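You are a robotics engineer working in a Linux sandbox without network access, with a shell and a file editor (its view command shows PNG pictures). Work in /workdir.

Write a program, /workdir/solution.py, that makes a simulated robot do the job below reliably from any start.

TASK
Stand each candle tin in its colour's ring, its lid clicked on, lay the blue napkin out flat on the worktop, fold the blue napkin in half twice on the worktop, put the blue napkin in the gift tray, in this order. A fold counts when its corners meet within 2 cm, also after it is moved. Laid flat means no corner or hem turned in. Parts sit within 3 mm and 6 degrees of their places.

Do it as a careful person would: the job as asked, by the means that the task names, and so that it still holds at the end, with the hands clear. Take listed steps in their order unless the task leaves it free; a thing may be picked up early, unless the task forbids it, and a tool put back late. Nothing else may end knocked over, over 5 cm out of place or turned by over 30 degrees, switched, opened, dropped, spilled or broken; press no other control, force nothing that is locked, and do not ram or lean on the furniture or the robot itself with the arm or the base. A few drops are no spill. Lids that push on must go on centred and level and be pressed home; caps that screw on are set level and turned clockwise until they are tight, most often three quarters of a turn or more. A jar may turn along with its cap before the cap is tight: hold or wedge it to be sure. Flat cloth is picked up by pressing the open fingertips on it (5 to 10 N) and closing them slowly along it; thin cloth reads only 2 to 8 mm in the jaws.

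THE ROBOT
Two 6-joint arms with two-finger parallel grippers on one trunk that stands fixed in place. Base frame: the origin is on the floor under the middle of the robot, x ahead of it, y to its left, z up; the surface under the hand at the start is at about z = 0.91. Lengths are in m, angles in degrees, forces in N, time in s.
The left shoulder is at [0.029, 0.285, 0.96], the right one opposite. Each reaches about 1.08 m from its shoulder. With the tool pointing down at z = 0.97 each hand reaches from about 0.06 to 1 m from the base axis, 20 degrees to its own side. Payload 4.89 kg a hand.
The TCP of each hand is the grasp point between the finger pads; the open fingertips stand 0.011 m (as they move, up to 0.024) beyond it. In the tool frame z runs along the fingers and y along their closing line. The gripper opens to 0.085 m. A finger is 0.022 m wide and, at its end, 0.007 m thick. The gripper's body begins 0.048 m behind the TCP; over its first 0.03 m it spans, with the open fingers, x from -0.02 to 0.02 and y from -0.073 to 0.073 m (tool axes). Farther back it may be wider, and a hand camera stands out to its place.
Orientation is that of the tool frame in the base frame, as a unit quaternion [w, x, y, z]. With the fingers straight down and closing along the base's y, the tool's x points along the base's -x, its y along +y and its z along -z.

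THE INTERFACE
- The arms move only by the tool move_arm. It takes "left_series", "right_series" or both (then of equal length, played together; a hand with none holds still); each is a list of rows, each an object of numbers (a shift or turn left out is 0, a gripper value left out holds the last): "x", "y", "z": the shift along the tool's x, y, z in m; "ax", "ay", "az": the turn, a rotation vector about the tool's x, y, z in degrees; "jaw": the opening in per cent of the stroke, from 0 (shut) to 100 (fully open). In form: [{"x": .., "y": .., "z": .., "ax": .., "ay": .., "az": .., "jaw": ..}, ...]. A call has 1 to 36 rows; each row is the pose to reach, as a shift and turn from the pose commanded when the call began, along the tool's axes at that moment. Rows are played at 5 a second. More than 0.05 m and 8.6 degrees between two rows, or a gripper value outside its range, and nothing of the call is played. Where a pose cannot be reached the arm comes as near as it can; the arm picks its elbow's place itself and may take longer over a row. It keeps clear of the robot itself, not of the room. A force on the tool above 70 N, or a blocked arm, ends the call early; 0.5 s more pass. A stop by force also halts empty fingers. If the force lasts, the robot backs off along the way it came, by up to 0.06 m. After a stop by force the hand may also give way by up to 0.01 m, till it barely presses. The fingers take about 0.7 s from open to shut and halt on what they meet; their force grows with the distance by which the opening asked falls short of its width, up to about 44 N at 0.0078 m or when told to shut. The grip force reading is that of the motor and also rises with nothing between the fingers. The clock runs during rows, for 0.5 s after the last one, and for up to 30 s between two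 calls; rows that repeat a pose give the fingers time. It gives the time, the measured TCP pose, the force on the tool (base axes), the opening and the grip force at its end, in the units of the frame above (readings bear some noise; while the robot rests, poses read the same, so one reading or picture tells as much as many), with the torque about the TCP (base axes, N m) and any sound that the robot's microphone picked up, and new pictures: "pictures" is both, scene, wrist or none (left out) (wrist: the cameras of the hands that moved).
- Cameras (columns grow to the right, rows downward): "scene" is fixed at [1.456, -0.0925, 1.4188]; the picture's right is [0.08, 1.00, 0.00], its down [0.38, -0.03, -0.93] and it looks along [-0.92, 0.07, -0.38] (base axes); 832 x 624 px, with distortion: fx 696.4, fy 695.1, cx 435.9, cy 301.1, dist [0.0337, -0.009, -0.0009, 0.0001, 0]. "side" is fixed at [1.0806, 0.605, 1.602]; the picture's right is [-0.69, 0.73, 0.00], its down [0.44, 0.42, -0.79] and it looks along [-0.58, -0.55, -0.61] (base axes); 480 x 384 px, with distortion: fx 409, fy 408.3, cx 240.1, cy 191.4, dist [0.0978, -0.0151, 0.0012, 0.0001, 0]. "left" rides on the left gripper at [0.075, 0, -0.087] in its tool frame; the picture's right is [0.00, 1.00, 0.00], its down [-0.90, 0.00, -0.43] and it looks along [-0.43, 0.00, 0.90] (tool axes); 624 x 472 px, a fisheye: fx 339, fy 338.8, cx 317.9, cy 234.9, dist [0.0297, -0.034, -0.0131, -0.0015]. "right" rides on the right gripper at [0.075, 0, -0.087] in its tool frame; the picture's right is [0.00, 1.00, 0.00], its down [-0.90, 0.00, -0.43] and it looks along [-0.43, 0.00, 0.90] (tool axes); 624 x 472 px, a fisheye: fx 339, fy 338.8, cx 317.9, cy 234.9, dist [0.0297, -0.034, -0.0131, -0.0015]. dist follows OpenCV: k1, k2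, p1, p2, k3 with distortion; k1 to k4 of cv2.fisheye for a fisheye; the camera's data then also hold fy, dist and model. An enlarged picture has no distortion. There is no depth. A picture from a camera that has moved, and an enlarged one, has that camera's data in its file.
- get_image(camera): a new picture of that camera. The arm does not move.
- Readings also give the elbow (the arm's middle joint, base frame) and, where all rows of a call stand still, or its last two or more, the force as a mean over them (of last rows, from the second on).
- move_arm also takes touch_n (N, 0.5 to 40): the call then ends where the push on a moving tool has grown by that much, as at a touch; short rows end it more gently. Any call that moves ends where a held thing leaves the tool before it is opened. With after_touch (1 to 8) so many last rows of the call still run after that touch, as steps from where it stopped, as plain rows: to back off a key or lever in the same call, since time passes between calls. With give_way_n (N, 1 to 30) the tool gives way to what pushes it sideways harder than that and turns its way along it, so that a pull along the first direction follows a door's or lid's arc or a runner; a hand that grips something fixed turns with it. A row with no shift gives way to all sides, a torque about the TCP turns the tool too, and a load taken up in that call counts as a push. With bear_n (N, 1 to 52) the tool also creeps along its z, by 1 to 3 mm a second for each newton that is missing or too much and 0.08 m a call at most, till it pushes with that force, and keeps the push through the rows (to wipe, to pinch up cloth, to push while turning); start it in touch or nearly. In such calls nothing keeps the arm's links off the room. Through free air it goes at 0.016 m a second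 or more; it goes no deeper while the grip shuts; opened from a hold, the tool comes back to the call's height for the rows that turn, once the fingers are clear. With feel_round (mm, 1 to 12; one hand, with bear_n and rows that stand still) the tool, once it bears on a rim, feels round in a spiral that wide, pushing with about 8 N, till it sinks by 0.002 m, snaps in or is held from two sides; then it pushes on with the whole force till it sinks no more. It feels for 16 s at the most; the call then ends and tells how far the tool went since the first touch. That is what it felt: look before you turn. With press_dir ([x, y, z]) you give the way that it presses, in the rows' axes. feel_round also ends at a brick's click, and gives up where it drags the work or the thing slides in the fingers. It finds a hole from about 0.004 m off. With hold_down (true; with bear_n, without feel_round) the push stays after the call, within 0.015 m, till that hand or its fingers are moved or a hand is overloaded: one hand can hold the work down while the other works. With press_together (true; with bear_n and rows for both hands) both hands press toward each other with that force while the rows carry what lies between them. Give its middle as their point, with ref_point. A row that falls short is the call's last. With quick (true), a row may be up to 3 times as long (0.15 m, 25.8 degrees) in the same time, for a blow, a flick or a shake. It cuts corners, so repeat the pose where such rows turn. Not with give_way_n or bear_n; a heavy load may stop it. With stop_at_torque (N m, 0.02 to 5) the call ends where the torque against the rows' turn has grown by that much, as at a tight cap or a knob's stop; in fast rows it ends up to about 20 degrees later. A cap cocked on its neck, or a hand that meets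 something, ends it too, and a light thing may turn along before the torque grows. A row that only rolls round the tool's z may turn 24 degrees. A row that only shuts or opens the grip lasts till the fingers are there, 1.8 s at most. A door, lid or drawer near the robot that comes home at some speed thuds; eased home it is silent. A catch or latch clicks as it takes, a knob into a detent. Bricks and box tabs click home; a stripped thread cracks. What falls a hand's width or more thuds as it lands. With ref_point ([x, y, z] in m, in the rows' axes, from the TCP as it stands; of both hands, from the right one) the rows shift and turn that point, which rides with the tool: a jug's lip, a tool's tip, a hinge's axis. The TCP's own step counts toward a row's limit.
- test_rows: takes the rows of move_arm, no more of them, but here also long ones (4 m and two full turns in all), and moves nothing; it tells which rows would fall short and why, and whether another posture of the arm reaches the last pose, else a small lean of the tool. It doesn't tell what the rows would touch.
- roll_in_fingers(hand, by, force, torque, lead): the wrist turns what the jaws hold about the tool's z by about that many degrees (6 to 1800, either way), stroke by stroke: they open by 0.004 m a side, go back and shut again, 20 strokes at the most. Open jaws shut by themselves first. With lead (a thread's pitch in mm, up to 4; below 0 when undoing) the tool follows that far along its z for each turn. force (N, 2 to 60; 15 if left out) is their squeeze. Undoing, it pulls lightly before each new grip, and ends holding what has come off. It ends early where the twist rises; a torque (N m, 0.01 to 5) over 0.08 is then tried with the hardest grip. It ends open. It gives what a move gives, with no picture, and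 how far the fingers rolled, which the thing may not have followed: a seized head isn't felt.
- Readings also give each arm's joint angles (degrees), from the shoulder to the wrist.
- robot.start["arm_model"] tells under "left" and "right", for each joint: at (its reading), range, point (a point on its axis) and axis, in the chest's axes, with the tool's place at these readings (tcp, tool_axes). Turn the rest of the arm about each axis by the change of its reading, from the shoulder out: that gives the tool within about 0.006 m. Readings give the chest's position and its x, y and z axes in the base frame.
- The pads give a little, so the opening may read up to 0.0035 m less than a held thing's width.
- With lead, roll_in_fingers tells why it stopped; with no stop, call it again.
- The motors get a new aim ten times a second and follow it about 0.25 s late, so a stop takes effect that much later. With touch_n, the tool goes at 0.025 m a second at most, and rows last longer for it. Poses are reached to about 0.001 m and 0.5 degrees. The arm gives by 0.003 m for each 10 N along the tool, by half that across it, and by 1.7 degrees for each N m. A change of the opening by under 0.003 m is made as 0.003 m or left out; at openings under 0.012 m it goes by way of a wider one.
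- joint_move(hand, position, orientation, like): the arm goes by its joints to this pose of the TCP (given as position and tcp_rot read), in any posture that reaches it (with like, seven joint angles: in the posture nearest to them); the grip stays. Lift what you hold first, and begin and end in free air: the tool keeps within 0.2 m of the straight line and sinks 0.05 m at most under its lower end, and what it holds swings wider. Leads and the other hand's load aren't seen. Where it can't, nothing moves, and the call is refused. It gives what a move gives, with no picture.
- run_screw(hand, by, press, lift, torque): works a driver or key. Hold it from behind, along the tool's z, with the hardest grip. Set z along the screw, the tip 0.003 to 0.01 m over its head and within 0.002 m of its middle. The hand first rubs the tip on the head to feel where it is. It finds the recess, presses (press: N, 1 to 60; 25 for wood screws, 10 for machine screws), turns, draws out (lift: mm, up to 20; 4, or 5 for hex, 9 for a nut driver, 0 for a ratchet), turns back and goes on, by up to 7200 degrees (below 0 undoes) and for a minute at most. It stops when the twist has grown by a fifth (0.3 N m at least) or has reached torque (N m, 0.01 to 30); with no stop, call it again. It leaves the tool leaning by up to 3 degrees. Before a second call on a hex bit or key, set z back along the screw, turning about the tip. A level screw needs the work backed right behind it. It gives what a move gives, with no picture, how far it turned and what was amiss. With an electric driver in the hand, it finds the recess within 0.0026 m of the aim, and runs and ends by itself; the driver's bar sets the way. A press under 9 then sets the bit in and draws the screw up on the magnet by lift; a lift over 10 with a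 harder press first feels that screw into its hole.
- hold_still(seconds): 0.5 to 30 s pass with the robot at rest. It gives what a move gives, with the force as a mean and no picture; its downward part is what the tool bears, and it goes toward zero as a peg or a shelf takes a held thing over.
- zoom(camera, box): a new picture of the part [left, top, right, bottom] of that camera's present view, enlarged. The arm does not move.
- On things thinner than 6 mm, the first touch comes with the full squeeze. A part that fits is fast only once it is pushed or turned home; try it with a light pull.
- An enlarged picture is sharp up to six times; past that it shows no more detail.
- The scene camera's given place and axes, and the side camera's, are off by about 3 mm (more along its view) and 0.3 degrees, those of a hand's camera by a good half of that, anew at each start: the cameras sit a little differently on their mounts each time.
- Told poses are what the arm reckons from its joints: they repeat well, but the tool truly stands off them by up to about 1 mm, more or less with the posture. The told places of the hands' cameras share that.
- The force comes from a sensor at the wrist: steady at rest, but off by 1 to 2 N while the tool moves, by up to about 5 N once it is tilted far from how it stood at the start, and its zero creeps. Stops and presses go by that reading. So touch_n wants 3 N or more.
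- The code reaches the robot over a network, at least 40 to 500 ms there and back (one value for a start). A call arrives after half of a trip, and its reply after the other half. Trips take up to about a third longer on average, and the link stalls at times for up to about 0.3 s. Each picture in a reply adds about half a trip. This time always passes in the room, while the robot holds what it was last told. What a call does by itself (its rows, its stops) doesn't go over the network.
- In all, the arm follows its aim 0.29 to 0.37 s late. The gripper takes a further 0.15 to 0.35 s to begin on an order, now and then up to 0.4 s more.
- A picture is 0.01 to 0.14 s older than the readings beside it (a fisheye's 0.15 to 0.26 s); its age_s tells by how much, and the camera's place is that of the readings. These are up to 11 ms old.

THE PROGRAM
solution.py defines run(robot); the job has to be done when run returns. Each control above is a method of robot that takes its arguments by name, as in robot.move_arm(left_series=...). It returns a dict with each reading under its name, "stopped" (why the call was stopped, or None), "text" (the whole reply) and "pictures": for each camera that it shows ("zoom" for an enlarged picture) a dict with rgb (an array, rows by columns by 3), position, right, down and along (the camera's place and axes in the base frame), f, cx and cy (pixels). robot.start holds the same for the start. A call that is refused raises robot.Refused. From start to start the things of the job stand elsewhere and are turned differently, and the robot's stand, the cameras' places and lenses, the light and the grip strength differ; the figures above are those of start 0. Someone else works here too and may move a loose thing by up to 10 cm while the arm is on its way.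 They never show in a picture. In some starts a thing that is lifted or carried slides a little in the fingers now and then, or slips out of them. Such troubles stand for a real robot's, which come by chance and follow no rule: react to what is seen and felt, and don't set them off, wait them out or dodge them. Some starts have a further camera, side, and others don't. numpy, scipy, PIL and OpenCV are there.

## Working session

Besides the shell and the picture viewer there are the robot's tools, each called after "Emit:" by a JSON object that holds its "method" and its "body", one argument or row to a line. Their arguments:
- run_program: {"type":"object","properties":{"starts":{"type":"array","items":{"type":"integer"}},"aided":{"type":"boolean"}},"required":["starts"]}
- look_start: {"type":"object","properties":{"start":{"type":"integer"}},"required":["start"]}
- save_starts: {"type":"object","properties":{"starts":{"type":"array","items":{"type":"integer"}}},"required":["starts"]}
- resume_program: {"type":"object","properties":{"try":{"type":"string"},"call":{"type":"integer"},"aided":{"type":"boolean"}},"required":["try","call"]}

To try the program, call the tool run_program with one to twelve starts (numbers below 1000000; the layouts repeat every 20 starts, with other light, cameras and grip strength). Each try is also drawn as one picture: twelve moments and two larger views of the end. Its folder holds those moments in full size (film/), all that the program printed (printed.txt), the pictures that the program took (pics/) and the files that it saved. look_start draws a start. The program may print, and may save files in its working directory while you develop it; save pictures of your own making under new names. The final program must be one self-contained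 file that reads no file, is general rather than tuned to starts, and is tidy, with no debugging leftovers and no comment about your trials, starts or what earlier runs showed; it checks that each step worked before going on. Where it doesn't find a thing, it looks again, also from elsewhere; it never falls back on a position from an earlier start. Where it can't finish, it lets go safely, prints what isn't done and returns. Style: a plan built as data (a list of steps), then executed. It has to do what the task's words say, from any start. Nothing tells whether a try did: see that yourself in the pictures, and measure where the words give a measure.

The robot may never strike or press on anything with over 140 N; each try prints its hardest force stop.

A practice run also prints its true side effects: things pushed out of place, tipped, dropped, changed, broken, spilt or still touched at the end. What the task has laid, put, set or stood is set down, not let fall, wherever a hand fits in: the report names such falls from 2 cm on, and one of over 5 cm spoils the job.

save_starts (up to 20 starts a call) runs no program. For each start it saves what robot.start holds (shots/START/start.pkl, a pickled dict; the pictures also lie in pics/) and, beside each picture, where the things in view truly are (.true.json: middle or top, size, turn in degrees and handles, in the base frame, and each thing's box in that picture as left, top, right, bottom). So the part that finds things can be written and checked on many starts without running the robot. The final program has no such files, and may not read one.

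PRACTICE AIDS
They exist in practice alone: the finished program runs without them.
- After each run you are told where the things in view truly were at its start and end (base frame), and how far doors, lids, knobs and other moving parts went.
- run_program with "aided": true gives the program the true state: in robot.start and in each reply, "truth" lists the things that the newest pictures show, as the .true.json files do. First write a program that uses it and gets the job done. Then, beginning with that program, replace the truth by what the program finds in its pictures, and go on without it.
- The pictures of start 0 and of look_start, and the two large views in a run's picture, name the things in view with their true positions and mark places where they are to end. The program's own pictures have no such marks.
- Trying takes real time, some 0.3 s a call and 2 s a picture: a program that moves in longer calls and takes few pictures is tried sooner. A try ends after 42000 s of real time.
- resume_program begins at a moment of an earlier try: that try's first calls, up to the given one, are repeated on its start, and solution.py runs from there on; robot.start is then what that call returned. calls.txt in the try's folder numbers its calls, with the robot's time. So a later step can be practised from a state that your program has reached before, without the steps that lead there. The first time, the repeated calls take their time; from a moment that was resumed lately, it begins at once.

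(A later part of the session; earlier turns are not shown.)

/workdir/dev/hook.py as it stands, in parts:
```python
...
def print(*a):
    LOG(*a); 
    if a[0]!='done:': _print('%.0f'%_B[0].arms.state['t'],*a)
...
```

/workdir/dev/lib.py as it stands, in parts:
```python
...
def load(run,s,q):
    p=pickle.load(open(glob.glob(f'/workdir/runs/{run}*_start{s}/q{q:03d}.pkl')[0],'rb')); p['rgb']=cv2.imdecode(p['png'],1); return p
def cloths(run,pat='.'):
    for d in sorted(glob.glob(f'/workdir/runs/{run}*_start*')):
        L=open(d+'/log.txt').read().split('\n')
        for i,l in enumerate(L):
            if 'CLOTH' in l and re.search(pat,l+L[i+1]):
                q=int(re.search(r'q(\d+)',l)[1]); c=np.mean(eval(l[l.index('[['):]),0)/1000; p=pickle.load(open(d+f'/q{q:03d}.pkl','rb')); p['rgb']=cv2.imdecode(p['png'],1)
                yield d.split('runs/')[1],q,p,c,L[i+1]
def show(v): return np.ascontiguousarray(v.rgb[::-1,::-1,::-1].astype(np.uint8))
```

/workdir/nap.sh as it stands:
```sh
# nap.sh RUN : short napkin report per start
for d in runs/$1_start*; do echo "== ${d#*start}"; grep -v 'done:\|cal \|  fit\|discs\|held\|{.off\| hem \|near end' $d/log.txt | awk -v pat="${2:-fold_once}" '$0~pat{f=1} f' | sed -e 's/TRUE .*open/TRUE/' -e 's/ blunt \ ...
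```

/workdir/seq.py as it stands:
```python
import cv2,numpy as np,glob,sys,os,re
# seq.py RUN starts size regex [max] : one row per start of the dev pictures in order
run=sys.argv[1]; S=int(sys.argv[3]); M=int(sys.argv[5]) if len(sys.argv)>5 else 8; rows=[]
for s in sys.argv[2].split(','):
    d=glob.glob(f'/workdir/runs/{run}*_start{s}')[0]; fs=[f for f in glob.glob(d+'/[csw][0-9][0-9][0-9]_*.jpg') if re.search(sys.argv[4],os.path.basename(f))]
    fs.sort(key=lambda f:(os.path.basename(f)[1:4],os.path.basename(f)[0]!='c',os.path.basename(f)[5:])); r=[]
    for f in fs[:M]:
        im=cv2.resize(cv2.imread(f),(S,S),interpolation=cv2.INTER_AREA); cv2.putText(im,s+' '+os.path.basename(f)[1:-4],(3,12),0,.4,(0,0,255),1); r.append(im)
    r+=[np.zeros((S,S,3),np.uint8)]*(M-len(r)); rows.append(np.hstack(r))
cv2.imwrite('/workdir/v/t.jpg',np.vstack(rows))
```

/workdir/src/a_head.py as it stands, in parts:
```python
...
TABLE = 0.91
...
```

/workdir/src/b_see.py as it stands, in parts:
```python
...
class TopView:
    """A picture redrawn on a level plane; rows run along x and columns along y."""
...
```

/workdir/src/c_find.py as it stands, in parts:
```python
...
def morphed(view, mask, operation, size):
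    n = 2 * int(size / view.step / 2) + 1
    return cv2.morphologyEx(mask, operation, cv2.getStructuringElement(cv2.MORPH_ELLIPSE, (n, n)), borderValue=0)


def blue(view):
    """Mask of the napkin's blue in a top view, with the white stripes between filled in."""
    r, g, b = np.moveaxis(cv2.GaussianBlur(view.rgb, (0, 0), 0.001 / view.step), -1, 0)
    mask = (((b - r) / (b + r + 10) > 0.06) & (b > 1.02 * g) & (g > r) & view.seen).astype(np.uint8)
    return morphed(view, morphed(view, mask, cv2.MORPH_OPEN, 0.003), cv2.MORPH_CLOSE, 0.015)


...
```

```bash
cd /workdir && ./nap.sh 019; python3 seq.py 019 100,103,105,108,109,111,113,119 200 'fold_again|put_in|_[6-9]' 4;  python3 -c "
import cv2,numpy as np; a=cv2.imread('v/t.jpg'); cv2.imwrite('v/t.jpg',np.hstack([a[:800],a[800:]]))"
```

```text
== 100
136 q12 ['fold_once'] sides [144 288 143 286] bulge 4 area 0.485 turn -0 blunt 3 TRUE 0.5 top 0.921 d [ 4 11 286 288 290 292]
167 base [-0.0156  0.0021] 0.5385231 0.5842786 [[0.443, -0.002, 0.908], [0.558, -0.006, 1.033], [0.557, -0.005, 1.036], [0.449, -0.004, 0.912]]
183 q14 ['fold_again'] sides [145 145 143 145] bulge 5 area 0.255 turn 1 blunt 2 TRUE 0.27 top 0.931 d [ 3 6 10 10 12 13]
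229 q16 ['put_in_tray'] sides [149 151 149 149] bulge 4 area 0.267 turn -1 blunt 3 TRUE 0.25 top 0.934 d [ 2 4 9 9 9 10]
229 in bed [-0.002  0.001]
== 103
135 q12 ['fold_once'] sides [143 284 141 284] bulge 5 area 0.476 turn 0 blunt 3 TRUE 0.5 top 0.919 d [ 5 8 288 289 293 294]
163 base [-0.015   0.0055] -0.018355142 -0.851236 [[0.495, -0.001, 0.907], [0.607, -0.006, 1.031], [0.607, -0.004, 1.037], [0.5, 0.0, 0.911]]
177 q14 ['fold_again'] sides [142 143 144 145] bulge 4 area 0.250 turn 0 blunt 1 TRUE 0.27 top 0.929 d [ 4 5 9 13 13 17]
225 q16 ['put_in_tray'] sides [147 149 148 147] bulge 5 area 0.261 turn 0 blunt 2 TRUE 0.25 top 0.934 d [ 3 4 7 9 10 13]
225 in bed [-0.003 -0.   ]
== 105
141 q12 ['fold_once'] sides [142 289 141 288] bulge 5 area 0.483 turn 0 blunt 6 TRUE 0.49 top 0.921 d [ 5 9 286 289 291 294]
176 base [-0.0185  0.0064] 0.5137908 0.88997155 [[0.537, -0.054, 0.904], [0.656, -0.057, 1.029], [0.656, -0.052, 1.034], [0.545, -0.053, 0.908]]
190 q14 ['fold_again'] sides [151 145 147 141] bulge 4 area 0.251 turn -1 blunt 7 TRUE 0.27 top 0.933 d [ 6 8 9 10 12 13]
232 q16 ['put_in_tray'] sides [156 150 149 143] bulge 5 area 0.263 turn -3 blunt 8 TRUE 0.26 top 0.934 d [ 4 6 8 11 11 13]
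232 in bed [-0.003 -0.002]
== 108
120 q12 ['fold_once'] sides [141 280 141 269] bulge 4 area 0.462 turn 1 blunt 2 TRUE 0.5 top 0.917 d [ 7 12 285 288 290 293]
153 base [-0.0037  0.0062] -1.5333154 0.5124464 [[0.554, -0.008, 0.911], [0.655, -0.012, 1.04], [0.654, -0.009, 1.044], [0.559, -0.004, 0.912]]
174 trouble with "the napkin folded twice": the napkin is not to be seen
187 trouble with "the napkin folded twice": the napkin is not to be seen
190 NOT DONE: the napkin folded twice
190 NOT DONE: the napkin put in the tray
== 109
146 q12 ['fold_once'] sides [146 285 141 285] bulge 5 area 0.484 turn 0 blunt 3 TRUE 0.53 top 0.922 d [ 6 7 290 292 292 294]
176 base [-0.0171  0.0104] -2.894638 -3.64746 [[0.442, 0.0, 0.906], [0.554, -0.009, 1.035], [0.553, -0.005, 1.032], [0.442, 0.008, 0.91]]
190 q14 ['fold_again'] sides [146 145 147 146] bulge 3 area 0.252 turn -2 blunt 1 TRUE 0.27 top 0.925 d [4 5 8 9 9 9]
233 q16 ['put_in_tray'] sides [149 150 150 149] bulge 4 area 0.263 turn -2 blunt 2 TRUE 0.27 top 0.928 d [3 4 5 6 7 8]
233 in bed [ 0.001 -0.004]
== 111
196 q13 ['fold_once'] sides [140 292 143 282] bulge 5 area 0.476 turn -0 blunt 5 TRUE 0.51 top 0.924 d [ 5 18 284 288 288 292]
232 base [-0.0174  0.0031] 1.3748426 3.2415087 [[0.341, -0.107, 0.907], [0.458, -0.108, 1.031], [0.457, -0.104, 1.035], [0.347, -0.108, 0.91]]
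248 q15 ['fold_again'] sides [145 146 145 143] bulge 5 area 0.249 turn -2 blunt 5 TRUE 0.26 top 0.933 d [ 6 7 11 12 12 14]
296 q17 ['put_in_tray'] sides [151 147 146 143] bulge 5 area 0.256 turn -1 blunt 8 TRUE 0.25 top 0.936 d [ 4 6 9 10 12 15]
296 in bed [-0.003 -0.   ]
== 113
192 q15 ['fold_once'] sides [140 289 142 287] bulge 3 area 0.486 turn 0 blunt 5 TRUE 0.52 top 0.93 d [ 10 29 283 289 293 300]
231 base [-0.0183  0.0054] -2.7630768 -2.2523403 [[0.439, -0.056, 0.92], [0.555, -0.06, 1.027], [0.556, -0.06, 1.037], [0.445, -0.062, 0.907]]
245 q17 ['fold_again'] sides [149 147 143 144] bulge 4 area 0.256 turn -2 blunt 6 TRUE 0.27 top 0.928 d [ 4 7 8 9 9 10]
292 q19 ['put_in_tray'] sides [151 146 147 145] bulge 4 area 0.262 turn 1 blunt 2 TRUE 0.26 top 0.93 d [4 5 6 8 8 8]
292 in bed [-0.002 -0.001]
== 119
139 q12 ['fold_once'] sides [139 285 140 283] bulge 4 area 0.470 turn -0 blunt 2 TRUE 0.49 top 0.921 d [ 3 10 292 293 293 294]
167 base [-0.0137  0.0249] -6.7735906 -5.694072 [[0.49, -0.086, 0.906], [0.605, -0.105, 1.035], [0.605, -0.104, 1.034], [0.492, -0.081, 0.909]]
181 q14 ['fold_again'] sides [145 141 143 144] bulge 4 area 0.246 turn -7 blunt 1 TRUE 0.26 top 0.929 d [ 5 7 12 13 13 14]
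225 q16 ['put_in_tray'] sides [147 146 143 147] bulge 5 area 0.256 turn 0 blunt 2 TRUE 0.27 top 0.932 d [ 5 5 8 10 11 13]
225 in bed [-0.002 -0.003]
```

View /workdir/v/t.jpg

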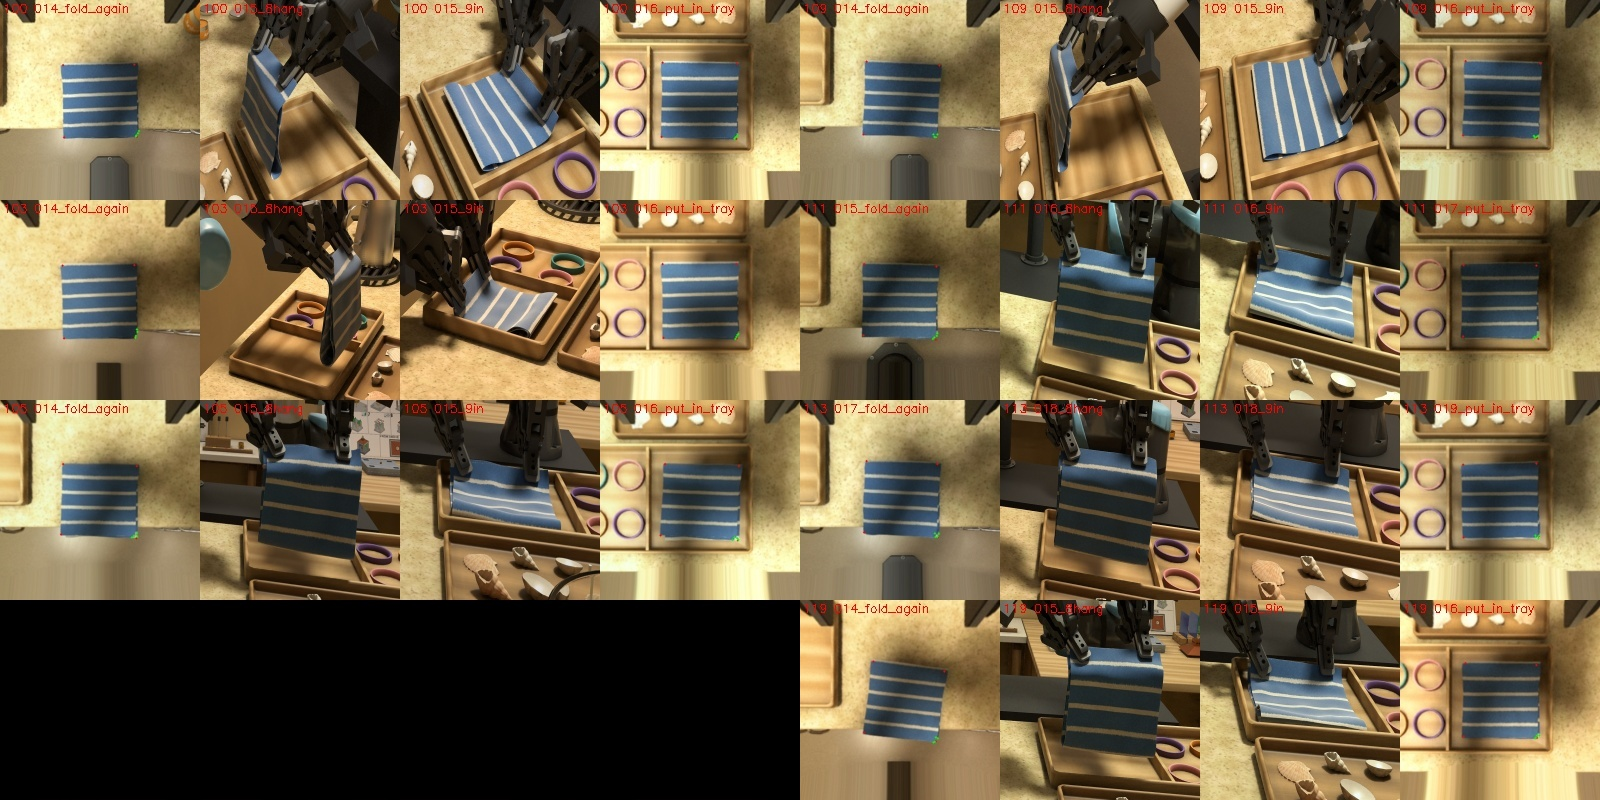

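```bash
cd /workdir; awk '/done: the napkin laid/{f=1} f' runs/019_start108/log.txt | cut -c1-220 | head -24; tail -32 runs/019_start108/calls.txt | cut -c1-120 | head -22; python3 - <<'E'
import sys; sys.path.insert(0,'/workdir/dev'); from lib import *
ims=[]
for name,q,p,c,tr in cloths('019','fold_once'):
    if '108' in name or '113' in name:
        v=TopView(p,c,.2,TABLE+.002); m=blue(v); im=show(v); cs,_=cv2.findContours(np.ascontiguousarray(m[::-1,::-1]),0,1); im2=im.copy(); cv2.drawContours(im2,cs,-1,(0,0,255)); ims.append(cv2.resize(im2[:,100:300],None,fx=1.5,fy=1.5))
for q in (13,14): ims.append(cv2.resize(load('019',108,q)['rgb'][:,:,::-1],(793,602)))
cv2.imwrite('v/t.jpg',np.hstack([cv2.resize(i,(i.shape[1],600)) for i in ims[:3]]))
E
```

```text
88 done: the napkin laid out flat
98 held [(0.0019, 22.9, [0.0, -1.1, -0.5]), (0.0019, 27.0, [0.0, 0.4, -0.4])]
102 held [(0.0019, 23.4, [0.3, -2.0, -0.5]), (0.0019, 26.7, [0.1, 1.0, -0.3])]
102 half 0.13328914912024065 True 0.10937846 0.064560056
106 held [(0.0019, 23.0, [-3.2, 0.0, -0.1]), (0.0019, 26.5, [3.9, -0.7, -0.1])]
110 held [(0.0019, 23.2, [-0.8, -1.6, 0.5]), (0.0019, 26.9, [1.7, -1.7, 0.4])]
120 CLOTH q12 ['fold_once'] sides [141 280 141 269] bulge 4 area 0.462 turn 1 blunt 2 [[548, 133], [543, -8], [823, -5], [816, 136]]
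120   TRUE [[831, -8, 915], [541, -12, 903], [539, -9, 892], [826, -4, 913]] open 0.5 top 0.917 d [  7  12 285 288 290 293]
120 done: the napkin folded once
120 near end [[-0.0111, 0.1331], [-0.0162, -0.0079]] False
139 held [(0.0119, 26.6, [1.1, 0.0, 0.2]), (0.0024, 26.6, [1.2, -0.1, 2.4])]
149 held [(0.0108, 22.7, [-0.1, -0.9, 0.4]), (0.0019, 26.8, [0.0, -0.6, -0.5])]
153 base [-0.0037  0.0062] -1.5333154 0.5124464 [[0.554, -0.008, 0.911], [0.655, -0.012, 1.04], [0.654, -0.009, 1.044], [0.559, -0.004, 0.912]]
156 held [(0.0108, 23.5, [1.2, 0.1, 2.9]), (0.0019, 27.1, [1.1, -1.6, 0.7])]
174 trouble with "the napkin folded twice": the napkin is not to be seen
187 trouble with "the napkin folded twice": the napkin is not to be seen
190 NOT DONE: the napkin folded twice
190 NOT DONE: the napkin put in the tray
190 cal {'left': array([ 0.00138518,  0.00060657, -0.00357384]), 'right': array([-0.00293415, -0.00021108,  0.00011931])} edge 0.5589999999999999 tray [0.704 0.486] 0.0 real 1016
190 {'off': 0}
57 126.6 s move_arm
58 128.6 s move_arm
59 129.8 s move_arm
60 138.7 s move_arm
61 142.9 s move_arm
62 148.8 s move_arm
63 152.7 s move_arm
64 152.7 s get_image
65 156.4 s move_arm
66 158.5 s move_arm
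67 160.7 s move_arm
68 164.0 s move_arm
69 167.6 s move_arm
70 167.7 s get_image
71 169.7 s move_arm
72 169.8 s get_image
73 172.0 s move_arm
74 172.0 s get_image
75 174.4 s move_arm
76 174.4 s get_image
77 175.8 s move_arm
78 177.1 s move_arm
```

View /workdir/v/t.jpg

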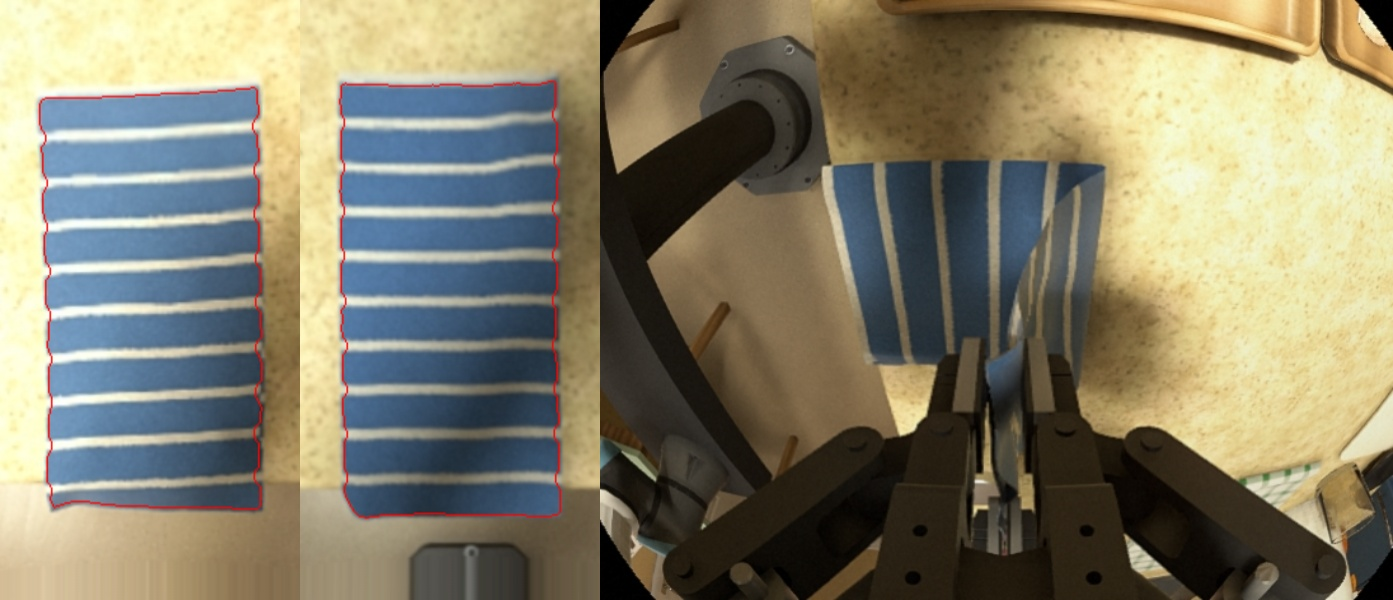

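```bash
cd /workdir && grep -A1 "CLOTH q11" runs/019_start108/log.txt runs/018_start108/log.txt runs/019_start105/log.txt | cut -d: -f2- | cut -c1-220; grep -h "half 0.13.* True\|half 0.13.* False" runs/01[789]_*/log.txt | awk '{printf "%.4f ",$3}'; echo; grep -h -B3 "half 0.13.* True" runs/01[789]_*/log.txt | grep -A0 held | awk 'NR%2==1' | cut -c1-90 | head -30; sed -n 44,56p runs/019_start108/calls.txt; ls runs/019_start108/film
```

```text
88 CLOTH q11 ['lay_flat'] sides [291 288 282 289] bulge 5 area 0.981 turn 2 blunt 3 [[580, 146], [587, -145], [874, -129], [869, 153]]
runs/019_start108/log.txt-88   TRUE [[875, 160, 911], [881, -129, 916], [585, -143, 911], [581, 149, 911]] open 0.99 top 0.916 d [289 292 294 296 409 419]
--
85 CLOTH q11 ['lay_flat'] sides [291 287 282 289] bulge 5 area 0.978 turn 2 blunt 4 [[579, 149], [588, -141], [874, -124], [868, 158]]
runs/018_start108/log.txt-85   TRUE [[871, 164, 911], [881, -125, 914], [585, -141, 911], [578, 151, 911]] open 0.99 top 0.916 d [289 292 293 296 410 418]
--
103 CLOTH q11 ['lay_flat'] sides [289 287 281 291] bulge 7 area 0.978 turn 0 blunt 3 [[582, 103], [583, -186], [870, -175], [873, 106]]
runs/019_start105/log.txt-103   TRUE [[874, 115, 911], [876, -175, 911], [581, -184, 911], [580, 107, 911]] open 0.99 top 0.917 d [290 291 294 295 409 419]
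0.1352 0.1359 0.1354 0.1355 0.1352 0.1358 0.1348 0.1361 0.1358 0.1362 0.1360 0.1355 0.1356 0.1342 0.1355 0.1355 0.1349 0.1361 0.1347 0.1352 0.1333 0.1367 0.1335 0.1357 0.1356 
113 held [(0.002, 34.1, [0.2, 0.2, -0.6]), (0.002, 33.5, [0.0, -0.3, -0.2])]
--
106 held [(0.002, 30.6, [-0.2, -2.7, 0.1]), (0.002, 30.8, [0.0, 2.7, -0.6])]
120 held [(0.002, 40.4, [0.4, -0.3, 0.0]), (0.002, 43.1, [1.1, -0.3, 0.1])]
--
120 held [(0.0021, 40.7, [0.9, -2.1, 0.0]), (0.0021, 40.9, [-0.1, 1.2, -0.5])]
119 held [(0.0021, 43.8, [-0.1, 0.0, 0.2]), (0.0021, 43.5, [-0.5, -0.1, -0.4])]
--
107 held [(0.0019, 23.6, [-0.3, -3.0, -0.4]), (0.0019, 23.9, [0.8, 2.0, -0.3])]
131 held [(0.0021, 39.5, [0.0, -0.4, -0.2]), (0.0021, 39.8, [0.1, -0.3, -0.4])]
--
118 held [(0.0022, 39.3, [-0.7, -2.7, -0.5]), (0.0022, 39.7, [0.0, 2.4, 0.7])]
112 held [(0.0021, 35.5, [0.2, 0.1, 0.4]), (0.0021, 39.1, [-0.2, 0.6, -0.3])]
--
117 held [(0.002, 33.7, [-0.2, -1.8, -0.2]), (0.002, 34.3, [0.5, 2.4, 0.0])]
102 held [(0.002, 30.5, [0.1, -0.3, 0.0]), (0.002, 30.2, [-0.4, 0.1, -0.6])]
--
114 held [(0.002, 43.1, [0.2, -2.3, 0.0]), (0.002, 42.8, [0.2, 2.2, 0.5])]
120 held [(0.0021, 38.0, [-0.5, 0.4, -0.7]), (0.0021, 34.2, [0.1, -0.2, -0.6])]
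--
121 held [(0.0013, 43.8, [0.5, -2.3, 0.3]), (0.0021, 43.3, [0.1, 1.8, -0.3])]
102 held [(0.0019, 22.1, [0.0, -0.6, -0.5]), (0.0019, 9.2, [0.7, -0.3, -0.9])]
--
160 held [(0.0021, 39.7, [0.2, -3.0, 0.3]), (0.0021, 39.7, [-0.7, 2.2, 0.3])]
112 held [(0.0021, 39.1, [-0.1, 0.0, 0.2]), (0.0021, 39.0, [-0.1, 0.3, 0.2])]
--
118 held [(0.002, 33.7, [0.5, -1.8, -0.2]), (0.002, 33.7, [0.7, 2.1, 0.3])]
115 held [(0.002, 42.0, [0.6, -0.1, 0.0]), (0.002, 42.5, [0.2, 0.0, 0.5])]
--
124 held [(0.0021, 40.7, [0.4, -1.7, -0.2]), (0.0021, 40.4, [-0.3, 1.5, -0.4])]
44 93.8 s move_arm
45 97.3 s move_arm
46 98.5 s move_arm
47 100.6 s move_arm
48 101.7 s move_arm
49 106.4 s move_arm
50 110.4 s move_arm
51 111.7 s move_arm
52 113.9 s move_arm
53 117.2 s move_arm
54 119.8 s move_arm
55 119.9 s get_image
56 125.6 s move_arm
00_0s.png
01_14s.png
02_38s.png
03_49s.png
04_60s.png
05_80s.png
06_93s.png
07_114s.png
08_127s.png
09_149s.png
10_177s.png
11_191s.png
```

```bash
cd /workdir && python3 -c "
import cv2,numpy as np
a=[cv2.imread('runs/019_start108/film/'+n) for n in ('07_114s.png','08_127s.png','09_149s.png')]; print(a[0].shape)
cv2.imwrite('v/t.jpg',np.hstack([cv2.resize(i,None,fx=.7,fy=.7) for i in a]))"
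```

```text
(400, 640, 3)
```

View /workdir/v/t.jpg

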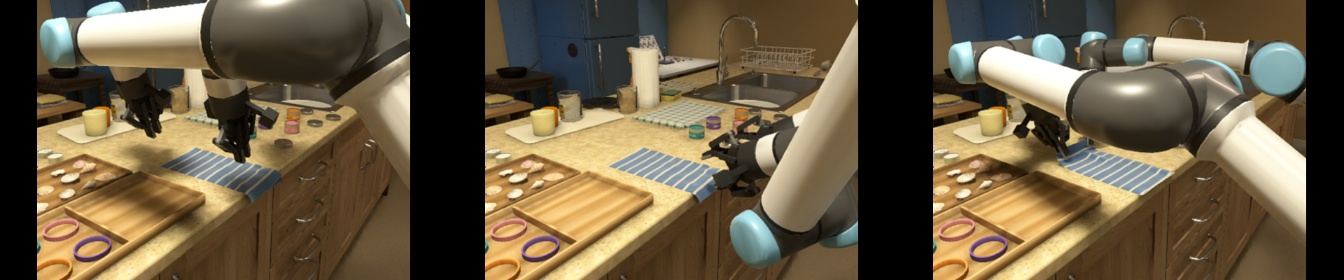

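```bash
cd /workdir && awk '/right camera/{f=1} f' runs/019_start113/log.txt | grep -v held | cut -c1-200 | head -22; python3 seq.py 019 113 260 'lay_flat|fold_once' 7
```

```text
43 done: the right camera calibrated
48 CLOTH q9 ['lay_flat'] sides [134 189 105 205] bulge 49 area 0.305 turn -27 blunt 10 [[520, 80], [471, -45], [645, -120], [695, -28]]
48   TRUE [[647, -10, 911], [673, -110, 911], [554, -129, 911], [525, 77, 911]] open 0.32 top 0.969 d [103 121 150 151 208 238]
48 hem {'left': (array([0.52431086, 0.05454069]), -121.43967992013697), 'right': (array([ 0.55225619, -0.11782103]), 147.64603742445706)}
75 half 0.12688936724366529
87 CLOTH q10 ['lay_flat'] sides [286 227 282 265] bulge 12 area 0.807 turn -6 blunt 5 [[447, 100], [452, -186], [678, -205], [711, 74]]
87   TRUE [[715, 80, 911], [683, -204, 914], [446, -178, 845], [453, 107, 881]] open 0.84 top 0.917 d [248 265 286 287 379 388]
101 CLOTH q11 ['lay_flat'] sides [278 292 283 289] bulge 27 area 0.979 turn -4 blunt 2 [[481, 97], [457, -180], [748, -205], [769, 77]]
101   TRUE [[773, 84, 911], [751, -206, 913], [456, -189, 916], [480, 102, 912]] open 0.99 top 0.918 d [291 292 294 296 410 418]
101 trouble with "the napkin laid out flat": it does not lie flat yet
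106 CLOTH q12 ['lay_flat'] sides [278 292 283 289] bulge 27 area 0.980 turn -4 blunt 2 [[481, 97], [457, -180], [748, -205], [769, 77]]
106   TRUE [[773, 84, 911], [751, -206, 913], [456, -189, 916], [480, 102, 912]] open 0.99 top 0.918 d [291 292 294 296 410 418]
106 hem {'left': (array([0.75524965, 0.06673221]), -93.6971749326052), 'right': (array([ 0.73772232, -0.19127771]), 90.09275685874096)}
134 half 0.1330414698310959
145 CLOTH q13 ['lay_flat'] sides [289 248 286 261] bulge 14 area 0.848 turn -1 blunt 12 [[444, 96], [454, -192], [702, -194], [704, 92]]
145   TRUE [[440, 103, 874], [449, -180, 868], [707, -196, 911], [704, 97, 923]] open 0.88 top 0.924 d [262 269 283 293 380 403]
159 CLOTH q14 ['lay_flat'] sides [283 288 289 288] bulge 4 area 0.982 turn -8 blunt 3 [[490, 126], [453, -154], [739, -195], [777, 91]]
159   TRUE [[490, 133, 922], [452, -149, 909], [743, -198, 911], [774, 96, 921]] open 0.99 top 0.922 d [285 286 295 296 405 417]
159 done: the napkin laid out flat
175 half 0.135709210815632 True 0.178051 0.02444914
192 CLOTH q15 ['fold_once'] sides [140 289 142 287] bulge 3 area 0.486 turn 0 blunt 5 [[443, 81], [441, -60], [731, -58], [730, 84]]
192   TRUE [[741, -31, 911], [453, -59, 913], [443, -61, 911], [736, -57, 923]] open 0.52 top 0.93 d [ 10  29 283 289 293 300]
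```

View /workdir/v/t.jpg

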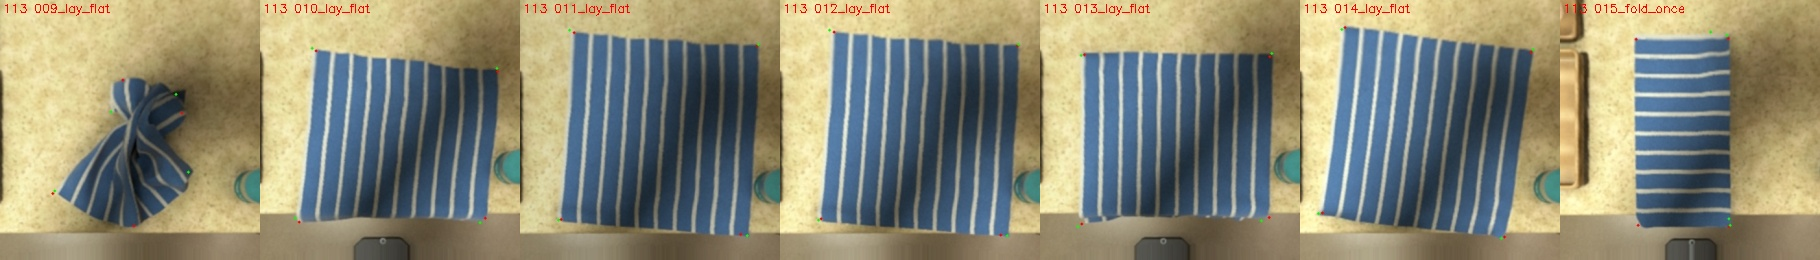

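```bash
cd /workdir && cp src/g_napkin.py dev/g_v3.py.txt && python3 - <<'E'
import sys; sys.path.insert(0,'/workdir/dev'); from lib import *
# tint statistics of napkin blue against teal
for name,q,p,c,tr in list(cloths('019','fold_once'))+[x for x in cloths('019','lay_flat') if '113' in x[0] and x[1]==11]:
    v=TopView(p,c,.3,TABLE+.002); r,g,b=np.moveaxis(cv2.GaussianBlur(v.rgb,(0,0),1),-1,0)
    m=(((b - r) / (b + r + 10) > 0.06) & (b > 1.02 * g) & (g > r) & v.seen).astype(np.uint8); m=morphed(v,m,cv2.MORPH_OPEN,.003)
    n,lab,st,cen=cv2.connectedComponentsWithStats(m)
    print(name,q,[(int(st[k,4]),round(float(np.median((b/g)[lab==k])),2)) for k in range(1,n) if st[k,4]>60])
E
```

```text
019_start100 12 [(3158, 1.27), (3288, 1.29), (3217, 1.29), (3174, 1.3), (3350, 1.3), (3275, 1.3), (3290, 1.3), (3425, 1.3), (3484, 1.3), (3327, 1.3)]
019_start103 12 [(3047, 1.23), (3101, 1.24), (2969, 1.24), (2956, 1.24), (3071, 1.24), (2985, 1.24), (3066, 1.24), (3062, 1.24), (3181, 1.24), (3016, 1.23)]
019_start105 12 [(3340, 1.25), (3142, 1.25), (3043, 1.26), (3050, 1.27), (3233, 1.27), (3167, 1.27), (3195, 1.26), (3305, 1.26), (3303, 1.25), (3200, 1.24)]
019_start108 12 [(1708, 1.17), (3161, 1.25), (3065, 1.25), (3091, 1.25), (3235, 1.25), (3120, 1.25), (3217, 1.24), (3278, 1.24), (3390, 1.24), (3267, 1.23)]
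019_start109 12 [(2803, 1.26), (3324, 1.29), (3235, 1.3), (3269, 1.3), (3354, 1.31), (3288, 1.31), (3275, 1.31), (3357, 1.31), (3413, 1.31), (3256, 1.3)]
019_start111 13 [(3185, 1.2), (2920, 1.2), (2820, 1.19), (2858, 1.19), (2974, 1.19), (2939, 1.2), (2927, 1.21), (3045, 1.21), (3095, 1.21), (2999, 1.22)]
019_start113 15 [(3031, 1.29), (3248, 1.3), (3177, 1.3), (3186, 1.31), (3264, 1.32), (3397, 1.32), (3370, 1.33), (3432, 1.33), (3415, 1.32), (3185, 1.31)]
019_start119 12 [(2800, 1.19), (2852, 1.19), (2815, 1.19), (2774, 1.19), (2886, 1.19), (2786, 1.2), (2775, 1.21), (2832, 1.21), (2923, 1.2), (2825, 1.2)]
019_start113 11 [(6165, 1.29), (6481, 1.29), (6281, 1.29), (6299, 1.3), (6447, 1.3), (6423, 1.31), (6473, 1.33), (6722, 1.34), (6956, 1.34), (6634, 1.33)]
```

```bash
cd /workdir && python3 - <<'E'
import sys; sys.path.insert(0,'/workdir/dev'); from lib import *
name,q,p,c,tr=[x for x in cloths('019','lay_flat') if '113' in x[0] and x[1]==11][0]
v=TopView(p,c,.22,TABLE+.002); r,g,b=np.moveaxis(cv2.GaussianBlur(v.rgb,(0,0),1),-1,0)
m=blue(v); im=show(v); cs,_=cv2.findContours(np.ascontiguousarray(m[::-1,::-1]),0,1); cv2.drawContours(im,cs,-1,(0,0,255))
f=lambda a:cv2.cvtColor(np.clip(a[::-1,::-1],0,255).astype(np.uint8),8)
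cv2.imwrite('v/t.jpg',np.hstack([im,f((b/g-.9)*500),f(((b-r)/(b+r+10))*600)]))
E
```

```text
(no output)
```

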